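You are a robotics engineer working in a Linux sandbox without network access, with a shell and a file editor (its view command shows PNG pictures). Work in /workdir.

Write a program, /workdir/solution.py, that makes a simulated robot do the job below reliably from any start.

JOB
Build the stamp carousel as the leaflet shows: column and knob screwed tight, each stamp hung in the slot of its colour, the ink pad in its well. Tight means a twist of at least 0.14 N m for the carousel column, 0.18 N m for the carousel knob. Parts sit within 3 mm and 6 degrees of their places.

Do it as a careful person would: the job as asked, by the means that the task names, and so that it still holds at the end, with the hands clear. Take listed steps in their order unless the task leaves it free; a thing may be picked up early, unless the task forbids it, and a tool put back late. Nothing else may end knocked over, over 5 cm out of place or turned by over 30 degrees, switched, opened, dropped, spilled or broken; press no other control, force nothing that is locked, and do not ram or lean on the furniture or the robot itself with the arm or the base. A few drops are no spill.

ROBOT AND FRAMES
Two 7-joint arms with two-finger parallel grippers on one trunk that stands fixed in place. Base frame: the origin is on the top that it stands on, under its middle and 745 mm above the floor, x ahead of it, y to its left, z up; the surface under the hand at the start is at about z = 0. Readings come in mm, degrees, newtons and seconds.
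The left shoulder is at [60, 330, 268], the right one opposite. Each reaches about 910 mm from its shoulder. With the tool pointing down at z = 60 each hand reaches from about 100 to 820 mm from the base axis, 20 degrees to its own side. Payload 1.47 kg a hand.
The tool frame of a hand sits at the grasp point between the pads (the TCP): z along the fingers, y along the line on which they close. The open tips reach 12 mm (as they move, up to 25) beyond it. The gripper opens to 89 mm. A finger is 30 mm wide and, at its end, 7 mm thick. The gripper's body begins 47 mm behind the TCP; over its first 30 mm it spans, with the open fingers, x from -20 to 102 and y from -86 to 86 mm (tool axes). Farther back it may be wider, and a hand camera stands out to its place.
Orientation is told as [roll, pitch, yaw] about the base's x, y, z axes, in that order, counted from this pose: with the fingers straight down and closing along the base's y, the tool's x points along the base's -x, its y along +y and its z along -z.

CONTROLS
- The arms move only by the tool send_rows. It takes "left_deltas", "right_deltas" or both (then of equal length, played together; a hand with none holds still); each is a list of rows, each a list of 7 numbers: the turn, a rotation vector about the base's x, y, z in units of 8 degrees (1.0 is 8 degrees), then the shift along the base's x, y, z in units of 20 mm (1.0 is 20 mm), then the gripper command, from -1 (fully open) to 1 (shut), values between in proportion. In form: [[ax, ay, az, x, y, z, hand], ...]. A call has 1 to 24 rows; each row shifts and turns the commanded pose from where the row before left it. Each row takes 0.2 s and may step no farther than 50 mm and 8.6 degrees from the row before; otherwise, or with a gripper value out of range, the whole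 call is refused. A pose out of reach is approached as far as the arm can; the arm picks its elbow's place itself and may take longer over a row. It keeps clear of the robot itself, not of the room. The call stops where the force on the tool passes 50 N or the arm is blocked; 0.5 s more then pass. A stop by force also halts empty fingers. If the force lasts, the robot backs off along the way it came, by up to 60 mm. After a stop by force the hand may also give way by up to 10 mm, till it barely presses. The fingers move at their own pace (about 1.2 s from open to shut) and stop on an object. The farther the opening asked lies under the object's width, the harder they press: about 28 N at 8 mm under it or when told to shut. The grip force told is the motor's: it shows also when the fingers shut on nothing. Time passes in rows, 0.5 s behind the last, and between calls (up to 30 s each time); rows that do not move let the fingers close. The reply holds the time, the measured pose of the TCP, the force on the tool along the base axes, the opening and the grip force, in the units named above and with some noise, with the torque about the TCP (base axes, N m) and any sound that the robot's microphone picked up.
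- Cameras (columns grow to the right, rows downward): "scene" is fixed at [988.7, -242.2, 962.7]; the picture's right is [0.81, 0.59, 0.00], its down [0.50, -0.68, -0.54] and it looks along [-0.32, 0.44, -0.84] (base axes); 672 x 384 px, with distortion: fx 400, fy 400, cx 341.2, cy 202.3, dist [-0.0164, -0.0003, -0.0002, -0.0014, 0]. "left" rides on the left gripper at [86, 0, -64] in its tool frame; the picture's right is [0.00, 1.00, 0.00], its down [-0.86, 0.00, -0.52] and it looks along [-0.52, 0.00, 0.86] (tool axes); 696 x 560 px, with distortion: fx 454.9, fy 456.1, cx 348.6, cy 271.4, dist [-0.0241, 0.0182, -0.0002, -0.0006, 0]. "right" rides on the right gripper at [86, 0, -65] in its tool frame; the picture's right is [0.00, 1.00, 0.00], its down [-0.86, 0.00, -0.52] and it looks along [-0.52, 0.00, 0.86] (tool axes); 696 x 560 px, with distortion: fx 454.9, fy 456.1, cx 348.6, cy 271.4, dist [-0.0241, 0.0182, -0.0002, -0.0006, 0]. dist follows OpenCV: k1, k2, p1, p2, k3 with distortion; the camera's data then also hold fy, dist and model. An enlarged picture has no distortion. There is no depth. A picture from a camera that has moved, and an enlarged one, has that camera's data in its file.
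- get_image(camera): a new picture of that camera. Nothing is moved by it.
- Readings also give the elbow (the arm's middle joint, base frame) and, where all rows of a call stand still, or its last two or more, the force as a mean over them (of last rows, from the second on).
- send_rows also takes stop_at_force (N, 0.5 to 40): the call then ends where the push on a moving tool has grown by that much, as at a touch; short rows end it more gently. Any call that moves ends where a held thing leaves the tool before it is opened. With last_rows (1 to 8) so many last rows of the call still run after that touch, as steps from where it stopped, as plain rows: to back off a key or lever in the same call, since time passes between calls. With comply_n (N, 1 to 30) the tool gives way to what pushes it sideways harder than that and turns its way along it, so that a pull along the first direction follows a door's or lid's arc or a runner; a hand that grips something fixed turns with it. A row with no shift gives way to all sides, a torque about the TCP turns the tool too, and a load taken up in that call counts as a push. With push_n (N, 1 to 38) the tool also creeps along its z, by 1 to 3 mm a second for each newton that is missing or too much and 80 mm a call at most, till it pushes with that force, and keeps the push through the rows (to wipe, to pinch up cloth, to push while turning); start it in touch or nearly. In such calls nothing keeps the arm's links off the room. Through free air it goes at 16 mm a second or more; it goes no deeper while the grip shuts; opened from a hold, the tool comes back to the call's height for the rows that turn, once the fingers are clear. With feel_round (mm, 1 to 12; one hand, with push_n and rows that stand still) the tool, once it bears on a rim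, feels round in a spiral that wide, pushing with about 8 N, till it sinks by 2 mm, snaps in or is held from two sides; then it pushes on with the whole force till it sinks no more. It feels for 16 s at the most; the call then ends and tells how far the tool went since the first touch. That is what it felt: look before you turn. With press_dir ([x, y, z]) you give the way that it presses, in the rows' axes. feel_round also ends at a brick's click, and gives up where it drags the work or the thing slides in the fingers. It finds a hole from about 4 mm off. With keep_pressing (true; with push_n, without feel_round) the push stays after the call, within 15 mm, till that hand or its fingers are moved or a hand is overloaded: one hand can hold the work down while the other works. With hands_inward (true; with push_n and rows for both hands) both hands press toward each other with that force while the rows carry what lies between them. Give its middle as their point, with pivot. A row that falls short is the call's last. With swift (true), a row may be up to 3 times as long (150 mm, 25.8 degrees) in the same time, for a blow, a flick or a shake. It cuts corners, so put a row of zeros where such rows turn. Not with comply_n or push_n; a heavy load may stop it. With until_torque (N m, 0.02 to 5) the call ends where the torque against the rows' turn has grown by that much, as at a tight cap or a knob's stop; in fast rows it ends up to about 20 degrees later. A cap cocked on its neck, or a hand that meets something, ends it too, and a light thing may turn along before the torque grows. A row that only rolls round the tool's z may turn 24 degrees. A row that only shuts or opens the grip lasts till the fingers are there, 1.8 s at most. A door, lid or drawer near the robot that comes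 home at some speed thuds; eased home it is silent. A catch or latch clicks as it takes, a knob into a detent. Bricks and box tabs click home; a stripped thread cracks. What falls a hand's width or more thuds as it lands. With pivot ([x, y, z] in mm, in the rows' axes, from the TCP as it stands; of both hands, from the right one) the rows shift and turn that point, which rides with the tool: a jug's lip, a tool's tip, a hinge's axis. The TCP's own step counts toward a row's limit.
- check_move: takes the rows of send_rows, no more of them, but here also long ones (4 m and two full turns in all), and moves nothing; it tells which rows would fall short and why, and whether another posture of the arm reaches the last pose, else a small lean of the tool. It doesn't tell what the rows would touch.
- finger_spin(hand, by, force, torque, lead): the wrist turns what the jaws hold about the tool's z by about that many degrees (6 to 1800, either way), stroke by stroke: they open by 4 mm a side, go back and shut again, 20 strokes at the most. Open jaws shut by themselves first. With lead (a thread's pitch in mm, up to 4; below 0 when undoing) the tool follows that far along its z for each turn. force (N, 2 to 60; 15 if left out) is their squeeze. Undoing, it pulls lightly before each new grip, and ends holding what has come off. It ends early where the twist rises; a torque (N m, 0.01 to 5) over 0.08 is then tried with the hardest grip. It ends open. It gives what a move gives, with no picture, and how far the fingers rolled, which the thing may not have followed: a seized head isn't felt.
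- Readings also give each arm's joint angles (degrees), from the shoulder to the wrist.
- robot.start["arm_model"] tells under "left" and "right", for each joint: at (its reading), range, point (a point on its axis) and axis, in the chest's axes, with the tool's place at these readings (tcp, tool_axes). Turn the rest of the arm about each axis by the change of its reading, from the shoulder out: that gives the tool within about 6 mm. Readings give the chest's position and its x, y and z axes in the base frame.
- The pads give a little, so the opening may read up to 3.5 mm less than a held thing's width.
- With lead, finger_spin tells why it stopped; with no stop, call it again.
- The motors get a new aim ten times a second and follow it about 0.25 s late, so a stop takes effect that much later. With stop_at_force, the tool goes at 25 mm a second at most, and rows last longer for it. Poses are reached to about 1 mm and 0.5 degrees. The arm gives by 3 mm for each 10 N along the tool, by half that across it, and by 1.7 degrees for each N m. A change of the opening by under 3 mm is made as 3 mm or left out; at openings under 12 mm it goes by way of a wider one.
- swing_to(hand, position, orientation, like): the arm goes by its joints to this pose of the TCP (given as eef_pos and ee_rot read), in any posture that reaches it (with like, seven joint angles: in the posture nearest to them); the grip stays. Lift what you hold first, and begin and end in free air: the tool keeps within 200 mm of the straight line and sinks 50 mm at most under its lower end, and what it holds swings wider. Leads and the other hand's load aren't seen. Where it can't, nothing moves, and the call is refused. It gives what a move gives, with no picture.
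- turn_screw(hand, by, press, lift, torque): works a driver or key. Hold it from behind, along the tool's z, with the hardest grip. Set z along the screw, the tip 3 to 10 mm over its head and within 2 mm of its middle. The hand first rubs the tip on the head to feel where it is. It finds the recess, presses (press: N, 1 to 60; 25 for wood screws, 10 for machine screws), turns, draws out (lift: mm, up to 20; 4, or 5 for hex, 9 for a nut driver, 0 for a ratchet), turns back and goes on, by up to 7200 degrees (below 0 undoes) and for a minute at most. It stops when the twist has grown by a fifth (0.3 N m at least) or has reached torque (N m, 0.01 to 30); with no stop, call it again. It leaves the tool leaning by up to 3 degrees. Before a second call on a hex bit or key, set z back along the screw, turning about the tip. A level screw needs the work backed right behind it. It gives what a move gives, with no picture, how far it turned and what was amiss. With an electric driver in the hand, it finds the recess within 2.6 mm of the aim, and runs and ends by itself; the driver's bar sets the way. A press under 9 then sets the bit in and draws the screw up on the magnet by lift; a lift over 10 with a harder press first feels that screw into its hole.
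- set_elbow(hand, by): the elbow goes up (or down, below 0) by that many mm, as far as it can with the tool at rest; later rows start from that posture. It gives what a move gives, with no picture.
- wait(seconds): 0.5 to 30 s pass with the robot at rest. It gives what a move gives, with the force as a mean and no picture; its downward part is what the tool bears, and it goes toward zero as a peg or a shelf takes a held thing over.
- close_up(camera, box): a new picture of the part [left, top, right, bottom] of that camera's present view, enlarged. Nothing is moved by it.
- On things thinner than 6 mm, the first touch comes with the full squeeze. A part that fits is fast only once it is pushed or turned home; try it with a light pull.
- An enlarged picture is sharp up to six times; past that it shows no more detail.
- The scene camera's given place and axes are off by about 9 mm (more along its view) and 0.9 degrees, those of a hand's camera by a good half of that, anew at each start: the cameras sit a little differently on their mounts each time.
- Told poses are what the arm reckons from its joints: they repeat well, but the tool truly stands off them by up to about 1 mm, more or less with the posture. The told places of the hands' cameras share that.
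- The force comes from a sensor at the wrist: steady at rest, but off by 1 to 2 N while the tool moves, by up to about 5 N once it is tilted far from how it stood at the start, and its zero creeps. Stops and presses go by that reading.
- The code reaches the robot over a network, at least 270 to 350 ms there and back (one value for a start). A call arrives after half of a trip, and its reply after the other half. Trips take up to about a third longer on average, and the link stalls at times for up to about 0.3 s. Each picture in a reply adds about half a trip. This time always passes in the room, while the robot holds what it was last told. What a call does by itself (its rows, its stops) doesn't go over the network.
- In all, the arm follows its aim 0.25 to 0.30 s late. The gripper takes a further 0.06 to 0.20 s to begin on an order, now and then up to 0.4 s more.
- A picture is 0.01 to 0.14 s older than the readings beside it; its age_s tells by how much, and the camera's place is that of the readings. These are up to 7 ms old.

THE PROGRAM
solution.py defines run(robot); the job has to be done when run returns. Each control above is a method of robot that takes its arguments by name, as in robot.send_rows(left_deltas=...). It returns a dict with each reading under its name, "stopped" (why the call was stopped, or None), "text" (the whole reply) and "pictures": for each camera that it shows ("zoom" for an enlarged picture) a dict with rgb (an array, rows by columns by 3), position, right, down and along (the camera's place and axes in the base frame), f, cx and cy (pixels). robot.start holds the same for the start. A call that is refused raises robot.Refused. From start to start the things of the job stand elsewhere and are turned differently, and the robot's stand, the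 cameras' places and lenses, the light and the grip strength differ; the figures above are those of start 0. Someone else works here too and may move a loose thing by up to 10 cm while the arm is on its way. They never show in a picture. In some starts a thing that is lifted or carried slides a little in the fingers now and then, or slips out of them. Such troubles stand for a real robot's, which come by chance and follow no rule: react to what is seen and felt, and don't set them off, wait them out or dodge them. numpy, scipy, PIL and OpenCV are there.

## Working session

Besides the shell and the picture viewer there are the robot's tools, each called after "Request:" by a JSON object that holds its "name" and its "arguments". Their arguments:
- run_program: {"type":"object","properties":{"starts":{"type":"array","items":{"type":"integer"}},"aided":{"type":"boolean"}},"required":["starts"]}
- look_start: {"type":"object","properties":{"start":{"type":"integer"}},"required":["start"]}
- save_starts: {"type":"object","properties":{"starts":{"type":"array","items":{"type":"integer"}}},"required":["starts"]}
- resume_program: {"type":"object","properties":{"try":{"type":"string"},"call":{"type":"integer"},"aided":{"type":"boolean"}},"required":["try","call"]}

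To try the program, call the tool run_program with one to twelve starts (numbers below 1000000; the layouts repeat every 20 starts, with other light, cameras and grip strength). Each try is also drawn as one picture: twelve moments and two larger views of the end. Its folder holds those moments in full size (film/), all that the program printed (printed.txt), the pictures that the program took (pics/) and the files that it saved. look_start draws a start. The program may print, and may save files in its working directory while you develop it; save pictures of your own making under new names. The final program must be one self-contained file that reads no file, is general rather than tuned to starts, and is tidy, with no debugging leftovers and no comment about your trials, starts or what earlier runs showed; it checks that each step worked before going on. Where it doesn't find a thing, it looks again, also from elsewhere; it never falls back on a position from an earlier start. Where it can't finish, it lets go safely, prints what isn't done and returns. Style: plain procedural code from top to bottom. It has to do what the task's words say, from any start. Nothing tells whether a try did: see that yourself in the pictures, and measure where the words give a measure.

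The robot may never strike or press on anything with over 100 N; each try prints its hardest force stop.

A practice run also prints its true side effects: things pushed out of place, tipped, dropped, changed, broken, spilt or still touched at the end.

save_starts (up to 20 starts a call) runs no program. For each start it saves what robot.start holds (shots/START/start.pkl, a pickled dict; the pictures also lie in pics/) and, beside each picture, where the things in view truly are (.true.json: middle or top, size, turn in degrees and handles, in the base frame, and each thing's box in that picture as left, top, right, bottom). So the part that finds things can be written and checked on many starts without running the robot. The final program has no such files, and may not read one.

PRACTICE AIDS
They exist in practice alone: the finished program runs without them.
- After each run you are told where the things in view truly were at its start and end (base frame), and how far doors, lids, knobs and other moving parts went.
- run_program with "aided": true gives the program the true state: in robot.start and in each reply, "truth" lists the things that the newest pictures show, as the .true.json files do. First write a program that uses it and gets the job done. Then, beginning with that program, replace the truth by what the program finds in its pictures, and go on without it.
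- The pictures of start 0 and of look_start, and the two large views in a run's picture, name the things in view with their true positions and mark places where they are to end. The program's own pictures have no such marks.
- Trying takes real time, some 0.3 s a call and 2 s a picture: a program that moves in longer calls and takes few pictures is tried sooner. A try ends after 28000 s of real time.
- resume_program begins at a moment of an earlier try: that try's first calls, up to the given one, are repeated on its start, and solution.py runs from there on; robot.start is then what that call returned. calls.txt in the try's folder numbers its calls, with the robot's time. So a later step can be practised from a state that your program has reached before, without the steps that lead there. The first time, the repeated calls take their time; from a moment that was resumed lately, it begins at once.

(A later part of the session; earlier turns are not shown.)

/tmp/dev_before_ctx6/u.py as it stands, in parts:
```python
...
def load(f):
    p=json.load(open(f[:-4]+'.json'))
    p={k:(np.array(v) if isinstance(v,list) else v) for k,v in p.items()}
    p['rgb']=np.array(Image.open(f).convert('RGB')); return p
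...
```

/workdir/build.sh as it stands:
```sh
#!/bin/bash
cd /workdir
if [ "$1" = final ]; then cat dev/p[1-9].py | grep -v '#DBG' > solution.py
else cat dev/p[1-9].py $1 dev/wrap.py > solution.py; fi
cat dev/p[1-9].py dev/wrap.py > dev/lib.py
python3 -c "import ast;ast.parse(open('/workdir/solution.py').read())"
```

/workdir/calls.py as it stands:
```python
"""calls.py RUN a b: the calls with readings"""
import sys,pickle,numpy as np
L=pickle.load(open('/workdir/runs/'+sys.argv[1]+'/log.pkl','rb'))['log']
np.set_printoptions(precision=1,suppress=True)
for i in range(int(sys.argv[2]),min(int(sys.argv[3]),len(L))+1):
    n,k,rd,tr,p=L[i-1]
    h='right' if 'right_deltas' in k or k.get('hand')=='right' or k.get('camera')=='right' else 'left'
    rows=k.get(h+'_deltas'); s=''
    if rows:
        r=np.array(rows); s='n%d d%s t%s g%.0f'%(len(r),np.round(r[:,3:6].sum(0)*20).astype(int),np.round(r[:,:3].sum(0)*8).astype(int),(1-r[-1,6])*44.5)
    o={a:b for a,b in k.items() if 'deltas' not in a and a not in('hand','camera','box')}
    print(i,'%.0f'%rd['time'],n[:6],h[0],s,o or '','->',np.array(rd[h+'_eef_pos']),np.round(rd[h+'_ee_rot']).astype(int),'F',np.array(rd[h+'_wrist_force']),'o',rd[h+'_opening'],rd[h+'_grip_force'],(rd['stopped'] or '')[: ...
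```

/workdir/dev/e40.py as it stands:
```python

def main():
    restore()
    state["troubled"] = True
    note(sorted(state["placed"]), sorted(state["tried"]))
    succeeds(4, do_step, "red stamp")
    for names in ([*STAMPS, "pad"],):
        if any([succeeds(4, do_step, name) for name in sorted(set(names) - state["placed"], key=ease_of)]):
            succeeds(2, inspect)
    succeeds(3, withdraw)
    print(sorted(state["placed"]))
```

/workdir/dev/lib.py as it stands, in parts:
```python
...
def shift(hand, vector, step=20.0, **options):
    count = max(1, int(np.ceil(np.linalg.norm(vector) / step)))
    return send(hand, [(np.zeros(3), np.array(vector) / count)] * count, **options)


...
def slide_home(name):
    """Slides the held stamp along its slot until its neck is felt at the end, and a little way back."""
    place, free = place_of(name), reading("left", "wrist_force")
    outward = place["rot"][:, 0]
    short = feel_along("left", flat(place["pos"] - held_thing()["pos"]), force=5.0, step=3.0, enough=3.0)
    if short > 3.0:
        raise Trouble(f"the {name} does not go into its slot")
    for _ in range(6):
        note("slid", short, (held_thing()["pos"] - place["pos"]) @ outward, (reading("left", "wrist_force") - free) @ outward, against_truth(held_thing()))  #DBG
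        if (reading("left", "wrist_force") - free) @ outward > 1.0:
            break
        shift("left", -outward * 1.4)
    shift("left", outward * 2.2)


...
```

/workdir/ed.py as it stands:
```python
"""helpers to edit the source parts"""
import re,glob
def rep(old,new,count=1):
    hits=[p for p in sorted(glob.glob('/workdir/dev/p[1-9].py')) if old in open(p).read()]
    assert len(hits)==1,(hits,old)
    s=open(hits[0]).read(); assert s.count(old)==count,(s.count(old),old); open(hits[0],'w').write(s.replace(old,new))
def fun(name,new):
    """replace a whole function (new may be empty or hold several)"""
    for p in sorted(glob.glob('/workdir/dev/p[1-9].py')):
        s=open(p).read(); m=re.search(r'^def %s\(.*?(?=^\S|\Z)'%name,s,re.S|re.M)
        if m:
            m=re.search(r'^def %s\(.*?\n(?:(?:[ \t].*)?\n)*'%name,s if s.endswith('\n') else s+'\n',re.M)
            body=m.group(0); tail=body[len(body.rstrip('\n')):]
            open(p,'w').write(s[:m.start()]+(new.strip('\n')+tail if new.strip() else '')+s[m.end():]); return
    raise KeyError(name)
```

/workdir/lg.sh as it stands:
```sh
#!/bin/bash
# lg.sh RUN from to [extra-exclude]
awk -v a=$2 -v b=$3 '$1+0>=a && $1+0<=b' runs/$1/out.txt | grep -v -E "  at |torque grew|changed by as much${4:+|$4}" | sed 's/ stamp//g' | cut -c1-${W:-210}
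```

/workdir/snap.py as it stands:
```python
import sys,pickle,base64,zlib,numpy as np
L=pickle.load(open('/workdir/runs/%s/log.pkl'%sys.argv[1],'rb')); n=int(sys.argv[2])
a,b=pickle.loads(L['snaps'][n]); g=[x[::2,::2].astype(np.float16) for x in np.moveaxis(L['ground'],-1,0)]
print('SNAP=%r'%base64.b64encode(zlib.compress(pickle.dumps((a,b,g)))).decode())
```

Request:
{"name": "resume_program", "arguments": {"try": "033_start400", "call": 362, "aided": true}}

```text
start 400: the program ran to its end; ended at 1144 s after 187 calls; force stops 0; side effects: none; picture: runs/034_start400/film.png
truly, at the start (base frame, mm): stamp carousel base middle [540.0, 200.0, 16.0], turned 14.0 degrees; bearing ring middle [590.0, 20.0, 21.0], turned 0.0 degrees; red office stamp middle [514.0, 671.0, 38.0], turned 34.0 degrees; orange office stamp middle [712.0, 521.0, 30.0], turned -7.0 degrees; yellow office stamp middle [437.0, 673.0, 38.0], turned -40.0 degrees; green office stamp middle [708.0, 667.0, 30.0], turned -165.0 degrees; teal office stamp middle [754.0, 565.0, 13.0], turned -73.0 degrees; blue office stamp middle [499.0, 523.0, 38.0], turned -56.0 degrees; purple office stamp middle [580.0, 673.0, 38.0], turned 159.0 degrees; pink office stamp middle [552.0, 542.0, 38.0], turned 40.0 degrees; slotted wheel middle [472.0, -103.0, 22.0], turned 100.0 degrees; spacer sleeve middle [654.0, -38.0, 16.0], turned -65.0 degrees; clip dish middle [610.0, -121.0, 15.0], turned 68.0 degrees; blue ink pad tin middle [417.0, 579.0, 18.0], turned -110.0 degrees; carousel column middle [435.0, 20.0, 67.0], turned 0.0 degrees; carousel knob middle [718.0, -182.0, 16.0], turned 54.0 degrees
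truly, at the end (base frame, mm): stamp carousel base middle [540.0, 200.0, 16.0], turned 14.0 degrees; red office stamp middle [507.0, 134.0, 73.0], turned -66.0 degrees; orange office stamp middle [543.0, 159.0, 73.0], turned -84.0 degrees; yellow office stamp middle [553.0, 202.0, 73.0], turned -58.0 degrees; green office stamp middle [528.0, 237.0, 73.0], turned 43.0 degrees; teal office stamp middle [485.0, 245.0, 73.0], turned -156.0 degrees; blue office stamp middle [448.0, 220.0, 73.0], turned -118.0 degrees; purple office stamp middle [441.0, 177.0, 73.0], turned 136.0 degrees; pink office stamp middle [464.0, 141.0, 73.0], turned 68.0 degrees; slotted wheel middle [496.0, 190.0, 90.0], turned 12.0 degrees; clip dish middle [497.0, 190.0, 128.0], turned 117.0 degrees; blue ink pad tin middle [627.0, 200.0, 22.0], turned 14.0 degrees; carousel knob middle [496.0, 190.0, 141.0], turned -63.0 degrees; stamp board middle [540.0, 555.0, 4.0], turned 90.0 degrees; stamp carousel leaflet middle [263.0, 257.0, 133.0], turned 87.0 degrees; yellow t-shirt middle [229.0, 674.0, 30.0], its own corners (two of the hem, then the upper outer ends) [[247.0, 771.0, 6.0], [305.0, 621.0, 7.0], [265.0, 631.0, 6.0], [185.0, 754.0, 9.0]], the middle of its top edge [222.0, 646.0, 8.0], 22% lying open
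['blue stamp', 'column', 'dish', 'green stamp', 'knob', 'orange stamp', 'pad', 'pink stamp', 'purple stamp', 'red stamp', 'ring', 'sleeve', 'teal stamp', 'wheel', 'yellow stamp']
```

```bash
cd /workdir; W=170 ./lg.sh 034_start400 360 500 "found\|seen <\|gripped\|plan " | head -70
```

```text
362 786s [blue column dish knob pink ring sleeve wheel yellow] [blue column dish knob pink red ring sleeve wheel yellow]
366 792s slots <wheel [495.5 190.1 76.0] t0.1>153 y13.8> 0.96 0.49 E[-0.5 0.1 -0.0] t0 y14.0
366 792s found <wheel [495.5 190.1 76.0] t0.1>153 y13.8> 1.00 E[-0.5 0.1 -0.0] t0 y14.0
368 794s in place? <red [510.1 127.0 45.0] t6.0>103 y-76.2> 0.96 0.83 7.11 [0.7 -6.8 1.9] E[-0.6 0.0 0.8] t6 y-65.0
370 798s in place? <red [510.8 127.8 44.8] t4.6>105 y-76.2> 0.99 0.91 6.43 [1.4 -6.0 1.8] E[0.2 0.1 0.7] t6 y-65.0
373 807s in place? <red [513.7 134.7 41.4] t3.2>-176 y-76.1> 0.81 0.81 4.71 [4.3 0.9 -1.6] E[2.0 4.6 -2.6] t6 y-65.0
379 818s slid 0.00 0.75 0.10 E[-0.3 4.1 -1.0] t6 y-65.0
380 819s slid 0.00 -0.31 -0.10 E[-1.1 4.0 -1.2] t6 y-65.0
381 820s slid 0.00 -2.52 -0.02 E[-0.4 3.2 -1.2] t6 y-65.0
382 821s slid 0.00 -3.95 -0.14 E[-0.7 3.6 -1.4] t6 y-65.0
383 822s slid 0.00 -4.85 0.10 E[-1.2 3.4 -1.5] t6 y-65.0
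384 824s slid 0.00 -5.44 2.40 E[-0.9 4.1 -1.4] t6 y-65.0
386 826s hung 0.00 <red [508.4 137.6 42.7] t0.0>5 y-76.2> <red [509.8 133.9 43.1] t0.0>0 y-75.8> [0.7 1.3 0.5]
390 830s in place? <red [508.6 135.5 43.4] t0.2>81 y-75.8> 0.93 0.77 2.04 [-1.2 1.6 0.3] E[-0.4 0.6 0.4] t0 y-65.0
390 830s found <red [508.6 135.5 43.4] t0.2>81 y-75.8> 1.00 E[-0.4 0.6 0.4] t0 y-65.0
390 830s plan purple direct left [38 59 22 7.50] 0 0.00 [580.0 672.6 74.0] [-150.00 [-0.0 -0.0 0.0]]
394 839s seen <purple [579.3 672.5 8.0] t0.0>-165 y1.8> 0.97 was <purple [580.0 672.6 8.0] t0.0>133 y2.1> E[-0.7 -0.5 0.0] t0 y159.0
394 839s found <purple [579.3 672.5 8.0] t0.0>-165 y1.8> 1.00 E[-0.7 -0.5 0.0] t0 y159.0
397 846s gripped purple 0.00 22.10 28.00
401 854s held <purple [-0.9 -0.2 68.1] t179.7>173 y28.4> 0.83 was <purple [-0.6 -0.5 66.3] t179.8>-0 y28.4> E[-1.3 -0.5 -0.8] t0 y139.0
401 854s wheel <wheel [495.6 189.7 76.0] t0.2>150 y13.6> 1.00 E[-0.4 -0.3 -0.0] t0 y14.0
401 854s found <wheel [495.6 189.7 76.0] t0.2>150 y13.6> 1.00 E[-0.4 -0.3 -0.0] t0 y14.0
404 864s slid 0.00 -0.05 0.12 E[-1.8 -0.3 -0.2] t1 y139.0
405 865s slid 0.00 -1.08 0.97 E[-1.6 0.1 -0.3] t1 y139.0
406 866s slid 0.00 -1.35 3.20 E[-1.2 -0.8 -0.1] t1 y139.0
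408 869s hung 0.00 <purple [439.5 176.7 42.4] t0.3>-72 y-14.7> <purple [439.1 176.4 42.8] t0.0>0 y-166.8> [0.5 1.0 0.6]
412 873s in place? <purple [441.4 176.2 43.6] t0.1>-158 y-166.8> 1.00 0.63 2.39 [2.3 -0.2 0.8] E[-0.7 -0.8 0.6] t0 y138.0
412 873s found <purple [441.4 176.2 43.6] t0.1>-158 y-166.8> 1.00 E[-0.7 -0.8 0.6] t0 y138.0
412 873s plan orange direct left [38 59 22 7.50] 0 1.56 [711.8 520.8 66.0] [-135.00 [0.0 -0.0 0.0]]
415 880s seen <orange [711.4 520.5 0.0] t0.0>-171 y-0.9> 1.17 was <orange [711.8 520.8 0.0] t0.0>-92 y-1.1> E[-0.6 -0.5 0.0] t0 y-7.0
415 880s found <orange [711.4 520.5 0.0] t0.0>-171 y-0.9> 1.00 E[-0.6 -0.5 0.0] t0 y-7.0
418 888s gripped orange 0.00 21.80 28.20
422 896s held <orange [-0.3 -0.4 66.9] t179.4>128 y45.8> 0.85 was <orange [-0.6 -0.3 67.9] t180.0>-144 y45.8> E[-0.7 0.9 -0.1] t0 y-84.0
422 896s wheel <wheel [495.8 189.8 76.0] t0.2>49 y12.0> 0.32 E[-1.1 -0.2 -0.0] t0 y13.0
425 904s slid 0.00 0.04 -0.05 E[-0.5 0.6 0.9] t0 y-84.0
426 905s slid 0.00 -1.38 -0.14 E[-1.0 0.8 0.4] t0 y-84.0
427 906s slid 0.00 -2.05 0.47 E[-0.4 0.5 0.6] t0 y-84.0
428 907s slid 0.00 -2.47 2.86 E[-1.1 0.4 0.7] t0 y-84.0
430 910s hung 0.00 <orange [542.9 159.3 43.0] t0.2>-142 y-77.4> <orange [544.6 158.7 43.2] t0.0>0 y-32.3> [0.4 0.7 0.9]
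434 914s in place? <orange [543.0 158.6 44.1] t0.1>82 y-32.3> 0.98 0.80 1.87 [-1.6 -0.1 0.9] E[-0.0 -0.3 1.1] t0 y-84.0
434 914s found <orange [543.0 158.6 44.1] t0.1>82 y-32.3> 1.00 E[-0.0 -0.3 1.1] t0 y-84.0
434 914s plan green direct left [38 59 22 7.50] 12 2.11 [704.6 664.7 65.6] [-150.00 [6.0 -10.4 0.0]]
437 921s seen <green [707.2 666.6 0.0] t0.0>-145 y5.5> 1.07 was <green [707.7 666.5 -0.0] t0.0>4 y5.7> E[-0.8 -0.4 0.0] t0 y-165.0
437 921s found <green [707.2 666.6 0.0] t0.0>-145 y5.5> 1.00 E[-0.8 -0.4 0.0] t0 y-165.0
440 928s gripped green 0.00 21.80 28.40
445 939s held <green [-10.4 0.0 64.4] t168.4>1 y25.1> 0.92 was <green [-10.3 -0.1 64.5] t167.9>-1 y24.6> E[0.8 1.3 -0.2] t0 y43.0
445 939s wheel <wheel [495.8 190.6 76.0] t0.4>93 y12.0> 0.92 E[-0.2 0.7 -0.0] t0 y12.0
445 939s found <wheel [495.8 190.6 76.0] t0.4>93 y12.0> 1.00 E[-0.2 0.7 -0.0] t0 y12.0
448 948s slid 0.00 -0.55 0.02 E[0.5 1.4 0.2] t1 y42.0
449 949s slid 0.00 -0.92 1.08 E[0.7 1.5 0.2] t1 y42.0
451 952s hung 1.74 <green [527.9 239.4 43.4] t0.1>-113 y-147.8> <green [527.3 239.3 42.7] t0.0>0 y57.2> [0.3 0.1 1.4]
455 956s in place? <green [526.7 239.2 43.3] t0.1>-154 y57.2> 1.00 0.83 0.87 [-0.6 -0.1 0.6] E[0.7 1.2 0.3] t0 y46.0
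455 956s found <green [526.7 239.2 43.3] t0.1>-154 y57.2> 1.00 E[0.7 1.2 0.3] t0 y46.0
455 956s plan teal relay left [3 13 27.80 5] 15 4.85 [727.4 565.1 30.7] [179.37 [-0.2 -15.0 0.0]]
458 964s seen <teal [723.0 565.8 15.0] t94.0>-1 y118.1> 0.96 was <teal [723.7 565.1 15.0] t94.0>-1 y118.5> E[-1.1 0.4 -0.1] t94 y-73.0
458 964s found <teal [723.0 565.8 15.0] t94.0>-1 y118.1> 1.00 E[-1.1 0.4 -0.1] t94 y-73.0
461 971s gripped teal 0.00 27.50 28.10
463 974s rest <teal [611.9 602.7 13.8] t90.0>-80 y10.2> 17.95 [100.00 [-18.9 -3.4 0.0]]
465 980s held <teal [-8.8 0.6 15.5] t69.3>-1 y-161.1> 0.82 was <teal [-8.6 -0.3 15.1] t70.8>-0 y-159.1> E[-1.1 2.2 -0.8] t90 y-170.0
467 986s touch 33.90 <teal [612.4 602.7 21.2] t89.9>-80 y9.3> [0.2 0.4 0.7]
470 990s plan teal relay left [38 59 22 7.50] 45 2.89 [622.9 543.1 37.0] [-80.04 [44.3 7.8 -0.0]]
474 1000s seen <teal [613.0 599.4 23.1] t94.0>-80 y71.5> 0.95 was <teal [612.4 602.7 21.2] t89.9>-80 y9.3> E[0.0 -1.1 -0.0] t94 y-152.0
474 1000s found <teal [613.0 599.4 23.1] t94.0>-80 y71.5> 1.00 E[0.0 -1.1 -0.0] t94 y-152.0
477 1008s gripped teal 0.00 21.80 28.20
479 1010s rest <teal [552.0 590.0 0.0] t0.0>120 y122.0> 4.58 [120.00 [42.7 24.4 -0.0]]
480 1012s    >> set_elbow left hand out of reach, approached as far as the arm can: row 1
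483 1020s held <teal [33.4 0.6 53.3] t130.8>-180 y176.9> 0.81 was <teal [33.4 0.4 53.0] t130.8>-180 y176.8> E[-0.1 0.3 1.2] t1 y-48.0
485 1026s touch 35.90 <teal [551.9 590.3 9.2] t0.1>26 y121.9> [0.0 0.5 0.7]
488 1030s plan teal direct left [38 59 22 7.50] 0 0.00 [552.0 590.3 75.2] [-150.00 [-0.1 0.1 0.0]]
491 1036s seen <teal [551.6 589.6 8.0] t0.0>165 y121.9> 1.07 was <teal [551.9 590.3 9.2] t0.1>26 y121.9> E[-0.4 -0.4 -0.0] t0 y-48.0
```

View /workdir/runs/034_start400/film.png

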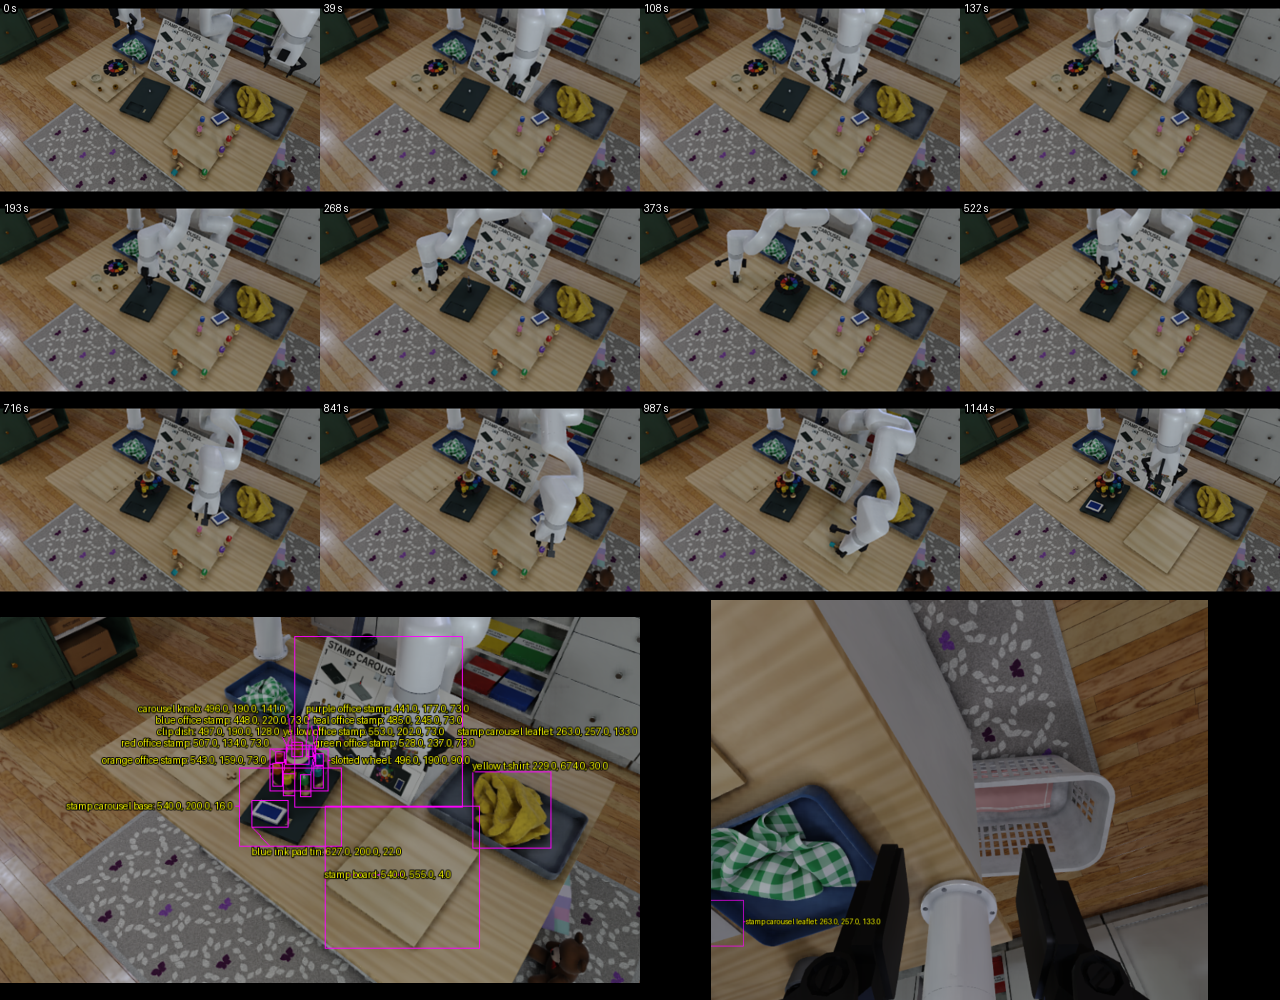

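```bash
cd /workdir; cat dev/t45.py; W=170 ./lg.sh 034_start400 492 560 "found\|seen <\|gripped\|plan " | grep "slid\|hung\|in place" | head -30; ls shots | head -3; python3 -c "
import json,glob
f=sorted(glob.glob('shots/0/pics/*scene*.true.json')+glob.glob('shots/0/*/*.true.json'))[0]; d=json.load(open(f)); print(f); print(json.dumps(d)[:1500])"
```

```text
import pickle,glob,numpy as np,sys
R=[];Tn=[]
for d in sorted(glob.glob('/workdir/runs/03[12]_start*')):
    L=pickle.load(open(d+'/log.pkl','rb')); T={}
    for n,k,rd,tr,p in L['log']:
        for t in tr or []: T[t['name']]=t
    w=T['slotted wheel']
    if w['centre'][2]<80: continue
    for k,t in T.items():
        if 'office' in k and 70<t['centre'][2]<78: R.append(np.hypot(*(np.array(t['centre'])-w['centre'])[:2])); Tn.append(t['tilt'])
R=np.array(R); print(len(R),R.mean(),R.std(),np.sort(R)[[0,1,2,-3,-2,-1]].round(1),np.bincount(np.array(Tn,int)))
503 1063s slid 0.00 0.38 -0.36 E[-0.6 0.9 -0.2] t1 y-154.0
504 1064s slid 0.00 -0.65 1.19 E[-0.3 0.8 -0.4] t1 y-154.0
506 1067s hung 0.00 <teal [481.9 246.4 42.3] t0.2>-5 y16.1> <teal [482.0 245.7 42.4] t0.0>0 y103.6> [0.7 0.5 1.1]
510 1071s in place? <teal [484.4 245.1 43.7] t0.6>82 y103.7> 0.97 0.60 2.80 [2.4 -0.5 1.3] E[-0.5 0.4 0.7] t0 y-156.0
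512 1077s in place? <teal [483.5 245.7 43.2] t0.5>-33 y103.6> 0.98 0.80 1.73 [1.5 -0.0 0.8] E[-1.3 0.5 0.2] t0 y-156.0
544 1135s in place? <pad [626.1 200.0 12.9] t0.1>111 y13.7> 1.00 0.98 0.99 [-0.4 0.3 0.9] E[-1.0 0.1 0.9] t0 y14.0
548 1140s in place? <orange [543.6 158.1 44.3] t0.5>146 y-32.9> 0.79 0.86 1.29 [-0.5 0.3 1.2] E[0.4 -0.7 1.3] t0 y-84.0
548 1140s in place? <purple [439.4 177.6 42.6] t0.5>7 y-167.9> 0.96 0.42 0.82 [0.7 0.4 -0.3] E[-1.4 0.6 -0.4] t0 y136.0
548 1140s in place? <teal [484.1 246.0 42.0] t0.0>-131 y102.1> 0.82 0.51 1.12 [0.8 -0.1 -0.8] E[-0.9 1.0 -1.0] t0 y-156.0
548 1140s in place? <pad [626.5 200.2 12.3] t0.2>-141 y13.3> 1.00 0.70 0.56 [0.1 0.5 0.3] E[-0.5 0.2 0.3] t0 y14.0
548 1140s in place? <green [527.3 237.9 43.2] t0.4>-85 y57.1> 0.97 0.64 0.47 [0.4 -0.1 0.3] E[-0.7 0.7 0.2] t0 y43.0
548 1140s in place? <blue [447.1 220.6 42.9] t0.4>-57 y147.1> 0.94 0.39 0.47 [0.4 -0.3 0.1] E[-0.8 0.4 -0.1] t0 y-118.0
548 1140s in place? <red [506.3 133.3 43.5] t1.0>48 y-77.9> 0.91 0.77 1.44 [-1.2 0.6 0.3] E[-0.3 -0.3 0.5] t0 y-66.0
548 1140s in place? <yellow [552.3 201.6 44.4] t0.3>46 y12.1> 0.90 0.83 1.37 [0.2 0.1 1.3] E[-0.6 -0.3 1.4] t0 y-58.0
548 1140s in place? <pink [464.1 140.9 43.2] t0.6>110 y-122.9> 0.98 0.64 0.35 [0.2 0.3 0.1] E[0.0 0.2 0.2] t0 y68.0
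0
1
10
shots/0/pics/000_left.true.json
{"time_s": 0.0, "things": [{"name": "stamp carousel base", "centre": [540.0, 200.0, 16.0], "size": [260.0, 170.0, 32.0], "yaw": 14.0, "tilt": 0, "foot_top_z": [0.0, 32.0], "box": [-12, 72, 239, 380]}, {"name": "bearing ring", "centre": [590.0, 20.0, 21.0], "size": [30.0, 30.0, 8.0], "yaw": 0.0, "tilt": 0, "foot_top_z": [17.0, 25.0]}, {"name": "red office stamp", "centre": [514.0, 671.0, 38.0], "size": [28.0, 28.0, 60.0], "yaw": 34.0, "tilt": 0, "foot_top_z": [8.0, 68.0], "box": [620, 208, 694, 268]}, {"name": "orange office stamp", "centre": [712.0, 521.0, 30.0], "size": [28.0, 28.0, 60.0], "yaw": -7.0, "tilt": 0, "foot_top_z": [0.0, 60.0], "box": [425, 377, 459, 437]}, {"name": "yellow office stamp", "centre": [437.0, 673.0, 38.0], "size": [28.0, 28.0, 60.0], "yaw": -40.0, "tilt": 0, "foot_top_z": [8.0, 68.0], "box": [653, 113, 708, 166]}, {"name": "green office stamp", "centre": [708.0, 667.0, 30.0], "size": [28.0, 28.0, 60.0], "yaw": -165.0, "tilt": 0, "foot_top_z": [0.0, 60.0]}, {"name": "teal office stamp", "centre": [754.0, 565.0, 13.0], "size": [28.0, 28.0, 60.0], "yaw": -73.0, "tilt": 94, "foot_top_z": [-6.0, 31.0], "box": [462, 394, 493, 445]}, {"name": "blue office stamp", "centre": [499.0, 523.0, 38.0], "size": [28.0, 28.0, 60.0], "yaw": -56.0, "tilt": 0, "foot_top_z": [8.0, 68.0], "box": [450, 191, 499, 251]}, {"name": "purple office stamp", "centre": [580.0, 673.0, 38.0], "size": [28.0, 28.0, 60.0], "yaw": 159.0, "tilt": 0, "foot_top_z": [8.0, 68.0], "box": [601,
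```

```bash
cd /workdir; python3 - <<'EOF'
from ed import *
rep('shift("left", outward * 2.2)','shift("left", outward * 3.0)')
EOF
(cat dev/e40.py; python3 snap.py 033_start413 433) > dev/_e.py && ./build.sh dev/_e.py
```

```text
(no output)
```

Request:
{"name": "resume_program", "arguments": {"try": "033_start413", "call": 433, "aided": true}}

```text
start 413: the program ran to its end; ended at 1593 s after 274 calls; force stops 0; side effects: none; picture: runs/035_start413/film.png
truly, at the start (base frame, mm): stamp carousel base middle [575.0, 268.0, 16.0], turned 91.0 degrees; bearing ring middle [590.0, 20.0, 21.0], turned 0.0 degrees; red office stamp middle [579.0, 662.0, 38.0], turned 145.0 degrees; orange office stamp middle [559.0, 491.0, 38.0], turned -13.0 degrees; yellow office stamp middle [632.0, 474.0, 38.0], turned 9.0 degrees; green office stamp middle [599.0, 579.0, 38.0], turned -58.0 degrees; teal office stamp middle [670.0, 529.0, 38.0], turned 63.0 degrees; blue office stamp middle [451.0, 660.0, 38.0], turned -131.0 degrees; purple office stamp middle [362.0, 627.0, 30.0], turned -136.0 degrees; pink office stamp middle [752.0, 628.0, 13.0], turned 85.0 degrees; slotted wheel middle [488.0, -194.0, 21.0], turned -4.0 degrees; spacer sleeve middle [609.0, -36.0, 16.0], turned -129.0 degrees; clip dish middle [630.0, -140.0, 15.0], turned 0.0 degrees; blue ink pad tin middle [424.0, 482.0, 18.0], turned 172.0 degrees; carousel column middle [435.0, 20.0, 67.0], turned 0.0 degrees; carousel knob middle [747.0, -171.0, 16.0], turned -26.0 degrees
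truly, at the end (base frame, mm): stamp carousel base middle [573.0, 267.0, 16.0], turned 90.0 degrees; red office stamp middle [630.0, 221.0, 73.0], turned 128.0 degrees; orange office stamp middle [615.0, 263.0, 73.0], turned 16.0 degrees; yellow office stamp middle [575.0, 281.0, 73.0], turned -113.0 degrees; green office stamp middle [534.0, 263.0, 73.0], turned -79.0 degrees; teal office stamp middle [516.0, 223.0, 73.0], turned 48.0 degrees; blue office stamp middle [532.0, 182.0, 73.0], turned -126.0 degrees; purple office stamp middle [572.0, 165.0, 73.0], turned 75.0 degrees; pink office stamp middle [614.0, 181.0, 73.0], turned -49.0 degrees; slotted wheel middle [573.0, 223.0, 90.0], turned 89.0 degrees; clip dish middle [573.0, 222.0, 128.0], turned 32.0 degrees; blue ink pad tin middle [594.0, 352.0, 22.0], turned -90.0 degrees; carousel knob middle [573.0, 222.0, 141.0], turned 23.0 degrees; stamp board middle [540.0, 555.0, 4.0], turned 90.0 degrees; stamp carousel leaflet middle [266.0, 240.0, 133.0], turned 87.0 degrees; yellow t-shirt middle [229.0, 674.0, 30.0], its own corners (two of the hem, then the upper outer ends) [[247.0, 771.0, 6.0], [305.0, 621.0, 7.0], [265.0, 631.0, 6.0], [185.0, 754.0, 9.0]], the middle of its top edge [222.0, 646.0, 8.0], 22% lying open
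red stamp: the red stamp is not seen in its place
purple stamp: stopped in row 21 (left hand): the held thing left the tool; the commanded pose is now the measured one
purple stamp: stopped in row 5 (left hand): the held thing left the tool; the commanded pose is now the measured one
purple stamp: the purple stamp is not seen in its place
['blue stamp', 'column', 'dish', 'green stamp', 'knob', 'orange stamp', 'pad', 'pink stamp', 'purple stamp', 'red stamp', 'ring', 'sleeve', 'teal stamp', 'wheel', 'yellow stamp']
```

```bash
cd /workdir; W=170 ./lg.sh 035_start413 433 720 "found\|seen <" | grep -v "slid \|wheel <\|held <\|gripped" | head -90
```

```text
433 1018s [blue column dish green knob orange ring sleeve wheel yellow] [blue column dish green knob orange ring sleeve wheel yellow]
437 1024s slots <wheel [573.2 221.3 76.0] t0.1>-152 y90.9> 0.99 0.53 E[0.2 -0.7 0.0] t0 y91.0
437 1024s found <wheel [573.2 221.3 76.0] t0.1>-152 y90.9> 1.00 E[0.2 -0.7 0.0] t0 y91.0
439 1028s found <red [603.5 418.4 23.1] t94.0>-171 y21.1> 0.69 E[-0.1 0.7 8.0] t94 y103.0
439 1028s plan red relay left [25 35 59.50 8] -35 9.78 [572.0 421.1 38.6] [-82.19 [-34.0 -9.0 0.0]]
441 1034s doubt <red [603.5 418.4 23.1] t94.0>-171 y21.1> [<red [602.9 417.1 23.1] t94.0>-166 y25.2> 0.32] E[-0.1 0.7 8.0] t94 y103.0
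441 1034s found <red [603.5 415.6 15.1] t94.0>-172 y-64.9> 0.56 E[-0.1 -1.8 -0.0] t94 y103.0
442 1034s seen <red [603.5 415.5 15.0] t94.0>-171 y-57.2> 0.87 was <red [603.5 418.4 23.1] t94.0>-171 y21.1> E[-0.1 -2.0 -0.1] t94 y103.0
442 1034s found <red [603.5 415.5 15.0] t94.0>-171 y-57.2> 1.00 E[-0.1 -2.0 -0.1] t94 y103.0
442 1034s plan red relay left [25 35 59.50 8] -15 12.13 [570.9 426.2 28.5] [-81.87 [-14.3 -6.1 0.0]]
445 1042s seen <red [603.5 415.9 15.0] t94.0>-171 y-46.1> 0.98 was <red [603.5 415.5 15.0] t94.0>-171 y-57.2> E[-0.0 -1.7 -0.1] t94 y103.0
445 1042s found <red [603.5 415.9 15.0] t94.0>-171 y-46.1> 1.00 E[-0.0 -1.7 -0.1] t94 y103.0
450 1053s rest <red [553.2 524.8 13.8] t90.0>110 y20.2> 17.18 [-160.00 [-0.0 -0.0 0.0]]
454 1065s touch 34.40 <red [552.1 525.6 22.8] t89.8>110 y24.6> [-0.8 -0.3 0.9]
457 1069s plan red relay left [38 59 22 7.50] 45 3.29 [531.4 582.4 38.6] [110.05 [-42.3 -15.4 0.0]]
460 1076s seen <red [554.6 526.5 23.0] t94.0>111 y-33.7> 0.93 was <red [552.1 525.6 22.8] t89.8>110 y24.6> E[1.0 -0.6 -0.0] t94 y28.0
460 1076s found <red [554.6 526.5 23.0] t94.0>111 y-33.7> 1.00 E[1.0 -0.6 -0.0] t94 y28.0
465 1086s rest <red [552.0 540.0 0.0] t0.0>-80 y-83.0> 4.91 [-80.00 [-48.3 -8.4 0.0]]
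470 1101s touch 35.10 <red [551.9 539.9 9.1] t0.2>-20 y-82.7> [-0.2 -0.1 0.6]
473 1105s plan red direct left [38 59 22 7.50] 0 0.01 [552.2 539.8 75.0] [180.00 [0.1 0.2 -0.0]]
476 1111s seen <red [552.4 539.1 8.0] t0.0>71 y-82.5> 1.11 was <red [551.9 539.9 9.1] t0.2>-20 y-82.7> E[0.4 -0.9 -0.0] t0 y129.0
476 1111s found <red [552.4 539.1 8.0] t0.0>71 y-82.5> 1.00 E[0.4 -0.9 -0.0] t0 y129.0
490 1140s hung 0.00 <red [631.1 222.1 43.3] t0.2>-74 y-81.6> <red [631.2 222.5 43.1] t0.0>0 y1.2> [-0.7 -0.1 2.3]
494 1144s in place? <red [630.5 219.7 44.0] t0.3>39 y1.2> 0.98 0.77 3.01 [-0.7 -2.8 0.9] E[0.6 -0.2 1.0] t0 y127.0
496 1149s in place? <red [630.1 219.5 44.1] t0.3>40 y1.1> 0.95 0.74 3.36 [-1.1 -3.0 1.1] E[0.2 -0.4 1.1] t0 y127.0
498 1153s in place? <red [629.9 218.9 44.1] t0.8>101 y1.5> 0.99 0.75 3.94 [-1.3 -3.6 1.0] E[-0.2 -0.7 1.1] t0 y127.0
501 1161s in place? <red [630.9 222.7 42.3] t1.2>-29 y1.0> 0.37 0.75 0.86 [-0.3 0.3 -0.8] E[1.5 2.4 -0.7] t0 y127.0
501 1161s TROUBLE the red is not seen in its place
505 1168s slots <wheel [573.0 221.5 76.0] t0.2>-174 y88.2> 0.93 0.51 E[-0.0 -0.5 0.0] t0 y88.0
505 1168s found <wheel [573.0 221.5 76.0] t0.2>-174 y88.2> 1.00 E[-0.0 -0.5 0.0] t0 y88.0
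507 1170s in place? <red [629.9 219.6 43.9] t0.2>32 y-1.8> 0.95 0.75 1.26 [-1.0 -0.1 0.7] E[0.0 -0.4 0.9] t0 y127.0
507 1170s found <red [629.9 219.6 43.9] t0.2>32 y-1.8> 1.00 E[0.0 -0.4 0.9] t0 y127.0
507 1170s plan teal direct left [38 59 22 7.50] 0 0.00 [670.8 528.2 74.0] [-165.00 [0.0 -0.0 0.0]]
510 1175s seen <teal [669.9 528.2 8.0] t0.0>82 y1.7> 1.07 was <teal [670.8 528.2 8.0] t0.0>-141 y1.3> E[-0.1 -0.8 -0.0] t0 y63.0
510 1175s found <teal [669.9 528.2 8.0] t0.0>82 y1.7> 1.00 E[-0.1 -0.8 -0.0] t0 y63.0
517 1190s found <wheel [573.1 222.3 76.0] t0.3>-159 y88.1> 1.00 E[0.1 0.3 0.0] t0 y88.0
525 1206s hung 0.00 <teal [515.8 222.2 42.0] t0.2>-72 y-13.3> <teal [515.1 222.6 42.7] t0.0>0 y179.8> [-0.1 0.2 0.5]
529 1210s in place? <teal [516.1 222.2 42.8] t0.5>23 y179.8> 1.00 0.55 0.98 [0.9 -0.3 0.1] E[-0.7 -0.7 -0.2] t0 y48.0
529 1210s found <teal [516.1 222.2 42.8] t0.5>23 y179.8> 1.00 E[-0.7 -0.7 -0.2] t0 y48.0
529 1210s plan purple relay left [38 59 22 7.50] 0 2.52 [347.2 625.6 61.7] [179.12 [0.0 -0.0 0.0]]
532 1216s seen <purple [383.8 627.0 10.0] t50.5>179 y164.6> 0.74 was <purple [382.5 625.0 11.5] t46.7>179 y163.6> E[-1.4 0.3 -0.9] t47 y-136.0
532 1216s found <purple [383.8 627.0 10.0] t50.5>179 y164.6> 1.00 E[-1.4 0.3 -0.9] t47 y-136.0
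537 1227s rest <purple [470.0 616.0 0.0] t0.0>-80 y-89.3> 5.67 [-80.00 [-49.9 -8.8 0.0]]
538 1233s    >> send_rows stopped in row 21 (left hand): the held thing left the tool; the commanded pose is now the measured one
538 1233s TROUBLE stopped in row 21 (left hand): the held thing left the tool; the commanded pose is now the measured one
542 1242s slots <wheel [573.7 221.7 76.0] t0.1>-35 y88.8> 0.97 0.51 E[-0.3 -0.3 0.0] t0 y89.0
542 1242s found <wheel [573.7 221.7 76.0] t0.1>-35 y88.8> 1.00 E[-0.3 -0.3 0.0] t0 y89.0
544 1246s doubt <purple [468.7 617.2 0.6] t2.6>-134 y-91.0> [<purple [470.5 618.0 0.6] t2.5>-134 y-90.6> 0.02] E[-52.2 -7.8 9.6] t94 y-91.0
544 1246s found <purple [490.2 621.4 23.1] t94.0>2 y-176.8> 0.74 E[0.1 -1.8 -0.0] t94 y-91.0
544 1246s plan purple relay left [38 59 22 7.50] 0 0.43 [538.5 622.7 36.6] [-178.45 [0.0 -0.0 0.0]]
547 1255s seen <purple [489.4 622.2 23.0] t94.0>1 y128.9> 0.88 was <purple [490.2 621.4 23.1] t94.0>2 y-176.8> E[-0.7 -1.0 -0.1] t94 y-91.0
547 1255s found <purple [489.4 622.2 23.0] t94.0>1 y128.9> 1.00 E[-0.7 -1.0 -0.1] t94 y-91.0
552 1266s rest <purple [522.2 620.9 13.8] t90.0>-60 y30.0> 17.38 [120.00 [-3.7 -2.1 0.0]]
556 1277s touch 35.90 <purple [522.5 621.2 23.4] t90.0>-60 y30.7> [-0.1 -0.3 0.5]
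559 1281s plan purple relay left [38 59 22 7.50] 45 3.22 [552.9 568.9 39.2] [-59.82 [38.9 22.6 -0.0]]
563 1291s seen <purple [521.4 619.4 23.0] t94.0>-60 y68.8> 0.95 was <purple [522.5 621.2 23.4] t90.0>-60 y30.7> E[-0.4 -0.4 -0.1] t94 y-152.0
563 1291s found <purple [521.4 619.4 23.0] t94.0>-60 y68.8> 1.00 E[-0.4 -0.4 -0.1] t94 y-152.0
568 1302s rest <purple [552.0 546.0 0.0] t0.0>-80 y-75.1> 5.11 [-80.00 [-48.4 -8.7 0.0]]
569 1304s    >> set_elbow left hand out of reach, approached as far as the arm can: row 1
570 1306s    >> send_rows heard: thud | stopped in row 5 (left hand): the held thing left the tool; the commanded pose is now the measured one
570 1306s TROUBLE stopped in row 5 (left hand): the held thing left the tool; the commanded pose is now the measured one
574 1315s slots <wheel [573.7 221.8 76.0] t0.1>-22 y88.8> 0.96 0.51 E[-0.3 -0.2 0.0] t0 y89.0
574 1315s found <wheel [573.7 221.8 76.0] t0.1>-22 y88.8> 1.00 E[-0.3 -0.2 0.0] t0 y89.0
576 1319s found <purple [519.2 619.1 23.1] t94.0>-59 y121.2> 0.77 E[0.4 -1.7 -0.0] t94 y-152.0
576 1319s plan purple relay left [38 59 22 7.50] 45 3.24 [549.9 567.1 37.6] [-59.46 [38.8 22.9 -0.0]]
579 1326s seen <purple [519.0 619.6 23.1] t94.0>-59 y118.5> 0.96 was <purple [519.2 619.1 23.1] t94.0>-59 y121.2> E[0.3 -1.1 -0.0] t94 y-152.0
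579 1326s found <purple [519.0 619.6 23.1] t94.0>-59 y118.5> 1.00 E[0.3 -1.1 -0.0] t94 y-152.0
584 1336s rest <purple [552.0 546.0 0.0] t0.0>-80 y-79.8> 5.10 [-80.00 [-48.1 -8.5 0.0]]
585 1338s    >> set_elbow left hand out of reach, approached as far as the arm can: row 1
589 1350s touch 35.40 <purple [552.0 546.1 9.2] t0.5>111 y-80.2> [-0.7 0.2 0.6]
592 1354s plan purple direct left [38 59 22 7.50] 0 0.03 [551.8 546.7 75.1] [-120.00 [-0.5 -0.2 0.0]]
595 1358s seen <purple [552.4 544.5 8.0] t0.0>99 y-80.3> 0.82 was <purple [552.0 546.1 9.2] t0.5>111 y-80.2> E[-0.6 -0.5 -0.0] t0 y-134.0
595 1358s found <purple [552.4 544.5 8.0] t0.0>99 y-80.3> 1.00 E[-0.6 -0.5 -0.0] t0 y-134.0
610 1392s hung 0.00 <purple [573.0 163.2 42.3] t0.1>126 y128.5> <purple [573.1 163.8 43.0] t0.0>0 y-90.6> [0.2 0.2 2.0]
614 1396s in place? <purple [569.3 162.5 45.0] t3.8>12 y-90.6> 0.46 0.65 4.49 [-3.8 -1.3 2.0] E[1.2 -1.1 1.9] t0 y73.0
616 1402s in place? <purple [574.5 163.4 42.2] t1.0>-42 y-90.7> 0.41 0.47 1.67 [1.4 -0.4 -0.8] E[4.8 -0.9 -0.8] t0 y73.0
618 1406s in place? <purple [571.9 156.8 41.1] t5.9>116 y-89.3> 0.75 0.63 7.31 [-1.2 -7.0 -1.9] E[0.5 -4.4 -2.1] t0 y73.0
621 1414s in place? <purple [569.5 162.9 43.6] t0.1>146 y-90.6> 0.91 0.73 3.80 [-3.6 -0.9 0.7] E[-0.6 -1.1 0.6] t0 y73.0
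621 1414s TROUBLE the purple is not seen in its place
625 1421s slots <wheel [573.6 221.7 76.0] t0.1>-94 y86.3> 0.95 0.51 E[-0.4 -0.4 0.0] t0 y86.0
625 1421s found <wheel [573.6 221.7 76.0] t0.1>-94 y86.3> 1.00 E[-0.4 -0.4 0.0] t0 y86.0
627 1423s in place? <purple [569.2 163.9 43.8] t0.8>2 y-93.6> 0.98 0.76 1.10 [-0.7 0.1 0.9] E[-0.4 -0.1 0.8] t0 y73.0
627 1423s found <purple [569.2 163.9 43.8] t0.8>2 y-93.6> 1.00 E[-0.4 -0.1 0.8] t0 y73.0
627 1423s plan pink relay left [3 13 27.80 5] 15 5.82 [725.8 629.1 30.7] [176.87 [-0.8 -15.0 0.0]]
630 1432s seen <pink [722.0 628.6 15.0] t94.0>-2 y-120.9> 0.95 was <pink [722.2 629.3 15.0] t94.0>-3 y-121.2> E[-0.1 -0.7 -0.1] t94 y85.0
630 1432s found <pink [722.0 628.6 15.0] t94.0>-2 y-120.9> 1.00 E[-0.1 -0.7 -0.1] t94 y85.0
635 1443s rest <pink [555.8 527.1 13.8] t90.0>120 y30.1> 18.64 [-60.00 [16.5 9.6 -0.0]]
640 1457s touch 34.20 <pink [556.3 527.6 22.6] t90.2>120 y28.3> [-0.6 0.1 0.9]
643 1462s plan pink relay left [38 59 22 7.50] 45 3.24 [526.0 580.0 38.4] [120.05 [-39.0 -22.5 0.0]]
644 1464s    >> set_elbow left hand out of reach, approached as far as the arm can: row 1
```

```bash
cd /workdir; W=170 ./lg.sh 035_start413 480 494; W=170 ./lg.sh 035_start413 600 614;  W=170 ./lg.sh 035_start413 660 720 "seen <"; python3 calls.py 035_start413 483 494 | cut -c1-200
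```

```text
483 1126s held <red [1.3 0.3 65.3] t179.0>-104 y82.3> 0.87 was <red [0.2 0.6 66.7] t179.7>90 y82.3> E[0.9 -0.2 0.5] t1 y131.0
483 1126s wheel <wheel [573.3 221.4 76.0] t0.1>46 y88.2> 0.50 E[0.4 -0.6 0.0] t0 y91.0
486 1134s slid 0.00 -0.33 -0.00 E[0.9 -0.3 1.2] t1 y130.0
487 1136s slid 0.00 -1.11 0.99 E[1.1 -0.7 0.9] t1 y130.0
488 1137s slid 0.00 -1.07 4.50 E[0.9 0.1 1.0] t1 y130.0
490 1140s hung 0.00 <red [631.1 222.1 43.3] t0.2>-74 y-81.6> <red [631.2 222.5 43.1] t0.0>0 y1.2> [-0.7 -0.1 2.3]
494 1144s in place? <red [630.5 219.7 44.0] t0.3>39 y1.2> 0.98 0.77 3.01 [-0.7 -2.8 0.9] E[0.6 -0.2 1.0] t0 y127.0
603 1377s held <purple [0.9 0.0 65.6] t179.2>-128 y140.2> 0.83 was <purple [-0.1 0.3 66.1] t179.8>-180 y140.2> E[0.0 -0.7 0.4] t0 y76.0
603 1377s wheel <wheel [573.5 221.8 76.0] t0.1>-86 y86.4> 0.33 E[-0.5 -0.2 0.0] t0 y89.0
606 1386s slid 0.00 -0.05 0.00 E[-0.0 -1.0 0.4] t0 y75.0
607 1388s slid 0.00 -1.04 -0.10 E[0.4 -1.0 0.2] t0 y75.0
608 1389s slid 0.00 -1.54 1.10 E[-0.0 -0.5 0.3] t0 y75.0
610 1392s hung 0.00 <purple [573.0 163.2 42.3] t0.1>126 y128.5> <purple [573.1 163.8 43.0] t0.0>0 y-90.6> [0.2 0.2 2.0]
614 1396s in place? <purple [569.3 162.5 45.0] t3.8>12 y-90.6> 0.46 0.65 4.49 [-3.8 -1.3 2.0] E[1.2 -1.1 1.9] t0 y73.0
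661 1503s plan pink direct left [38 59 22 7.50] 0 0.01 [551.3 536.3 75.0] [-135.00 [-0.1 -0.0 0.0]]
664 1507s found <pink [551.5 535.4 8.0] t0.0>104 y-87.1> 1.00 E[-0.5 -0.6 -0.0] t0 y43.0
667 1515s gripped pink 0.00 22.10 28.00
671 1523s held <pink [2.1 0.5 66.4] t179.1>-100 y132.3> 0.85 was <pink [0.4 0.4 66.7] t179.7>-45 y132.2> E[0.6 -0.6 1.0] t0 y-51.0
671 1523s wheel <wheel [573.3 221.8 76.0] t0.4>-164 y84.2> 0.48 E[-0.7 -0.3 0.0] t0 y86.0
674 1533s slid 0.00 -0.10 -0.32 E[0.1 -0.5 0.4] t1 y-51.0
675 1534s slid 0.00 -1.51 0.78 E[0.8 -0.8 0.2] t1 y-51.0
676 1535s slid 0.00 -1.77 2.19 E[0.8 -1.3 0.4] t0 y-51.0
679 1539s hung 0.00 <pink [615.2 180.0 42.7] t0.1>128 y-178.0> <pink [614.2 180.3 43.0] t0.0>0 y-45.5> [0.2 0.2 2.1]
683 1544s in place? <pink [614.7 179.6 44.3] t0.3>-1 y-45.4> 0.94 0.86 1.59 [0.4 -0.7 1.4] E[0.8 -1.4 1.3] t0 y-49.0
683 1544s found <pink [614.7 179.6 44.3] t0.3>-1 y-45.4> 1.00 E[0.8 -1.4 1.3] t0 y-49.0
683 1544s plan pad direct left [0 20 77 -2] 0 1.96 [424.4 480.3 38.6] [172.21 [-0.8 -0.2 0.0]]
686 1549s found <pad [424.0 481.6 8.0] t0.0>25 y172.1> 1.00 E[0.0 -0.4 0.0] t0 y172.0
689 1557s gripped pad 0.00 77.20 28.00
693 1565s held <pad [0.7 -0.4 27.8] t179.3>-20 y-179.9> 0.92 was <pad [-0.1 -0.2 29.8] t179.7>-90 y-179.8> E[-0.4 -0.0 1.9] t0 y-90.0
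694 1565s base <base [573.8 266.4 -0.0] t0.0>-117 y90.4> 0.76 [0.3 -0.4 0.0]
694 1565s found <base [573.8 266.4 -0.0] t0.0>-117 y90.4> 1.00 E[0.8 -0.6 -0.0] t0 y90.0
696 1571s lowered 8.01 2.00 [0.0 0.4 0.9] E[-0.3 -0.5 2.0] t1 y-90.0
700 1576s in place? <pad [593.5 351.2 13.2] t0.4>83 y90.5> 1.00 0.81 1.31 [0.3 -0.4 1.2] E[-0.5 -0.8 1.2] t0 y-90.0
700 1576s found <pad [593.2 351.5 13.2] t0.0>-117 y90.4> 1.00 E[-0.8 -0.5 1.2] t0 y-90.0
702 1581s slots <wheel [573.3 222.0 76.0] t0.3>156 y89.1> 0.94 0.46 E[0.3 -1.0 0.0] t0 y89.0
702 1581s found <wheel [573.3 222.0 76.0] t0.3>156 y89.1> 1.00 E[0.3 -1.0 0.0] t0 y89.0
704 1583s in place? <red [631.0 220.9 43.6] t1.0>-34 y-0.9> 0.49 0.70 0.43 [-0.3 -0.2 0.3] E[1.5 -0.3 0.6] t0 y128.0
704 1583s found <red [631.0 220.9 43.6] t1.0>-34 y-0.9> 1.00 E[1.5 -0.3 0.6] t0 y128.0
704 1583s in place? <orange [615.0 262.6 45.4] t0.7>-7 y44.1> 0.93 0.88 2.28 [0.1 0.2 2.3] E[0.4 -0.5 2.4] t0 y16.0
704 1583s found <orange [615.0 262.6 45.4] t0.7>-7 y44.1> 1.00 E[0.4 -0.5 2.4] t0 y16.0
704 1583s in place? <teal [515.3 222.6 42.5] t0.4>-98 y179.1> 0.85 0.23 0.29 [-0.0 -0.2 -0.2] E[-0.7 -0.6 -0.5] t0 y48.0
704 1583s in place? <green [533.2 263.1 42.6] t0.4>-75 y134.1> 0.84 0.38 0.59 [0.3 -0.5 -0.1] E[-0.7 -0.1 -0.4] t0 y-79.0
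704 1583s found <green [533.2 263.1 42.6] t0.4>-75 y134.1> 1.00 E[-0.7 -0.1 -0.4] t0 y-79.0
704 1583s in place? <purple [572.3 163.7 43.0] t0.3>156 y-90.9> 0.86 0.59 0.37 [-0.2 -0.3 -0.1] E[0.1 -1.3 0.0] t0 y75.0
704 1583s found <purple [572.3 163.7 43.0] t0.3>156 y-90.9> 1.00 E[0.1 -1.3 0.0] t0 y75.0
704 1583s in place? <pad [592.2 352.0 11.7] t0.8>7 y90.6> 0.78 0.85 1.16 [-1.0 0.5 -0.3] E[-1.7 0.0 -0.3] t0 y-90.0
704 1583s found <pad [593.2 351.5 11.7] t0.0>-117 y90.4> 1.00 E[-0.8 -0.5 -0.3] t0 y-90.0
704 1583s in place? <yellow [574.1 280.5 44.8] t0.9>-37 y89.2> 0.97 0.76 2.00 [-0.1 0.5 1.9] E[-0.5 -0.8 1.8] t0 y-113.0
704 1583s found <yellow [574.1 280.5 44.8] t0.9>-37 y89.2> 1.00 E[-0.5 -0.8 1.8] t0 y-113.0
704 1583s in place? <blue [531.8 181.5 42.6] t0.0>-92 y-135.9> 0.93 0.60 0.32 [0.1 -0.1 -0.3] E[-0.2 -0.6 -0.4] t0 y-126.0
704 1583s found <blue [531.8 181.5 42.6] t0.0>-92 y-135.9> 1.00 E[-0.2 -0.6 -0.4] t0 y-126.0
704 1583s in place? <pink [614.2 180.1 44.8] t0.7>14 y-45.8> 0.86 0.81 1.60 [0.5 -0.3 1.5] E[0.6 -0.8 1.8] t0 y-49.0
704 1583s found <pink [614.2 180.1 44.8] t0.7>14 y-45.8> 1.00 E[0.6 -0.8 1.8] t0 y-49.0
706 1588s in place? <teal [515.5 221.3 44.4] t1.2>77 y179.1> 0.92 0.60 2.26 [0.2 -1.5 1.7] E[-0.4 -1.1 1.4] t0 y48.0
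706 1588s found <teal [515.5 221.3 44.4] t1.2>77 y179.1> 1.00 E[-0.4 -1.1 1.4] t0 y48.0
707 1592s real 598.99 cpu 47.21
```

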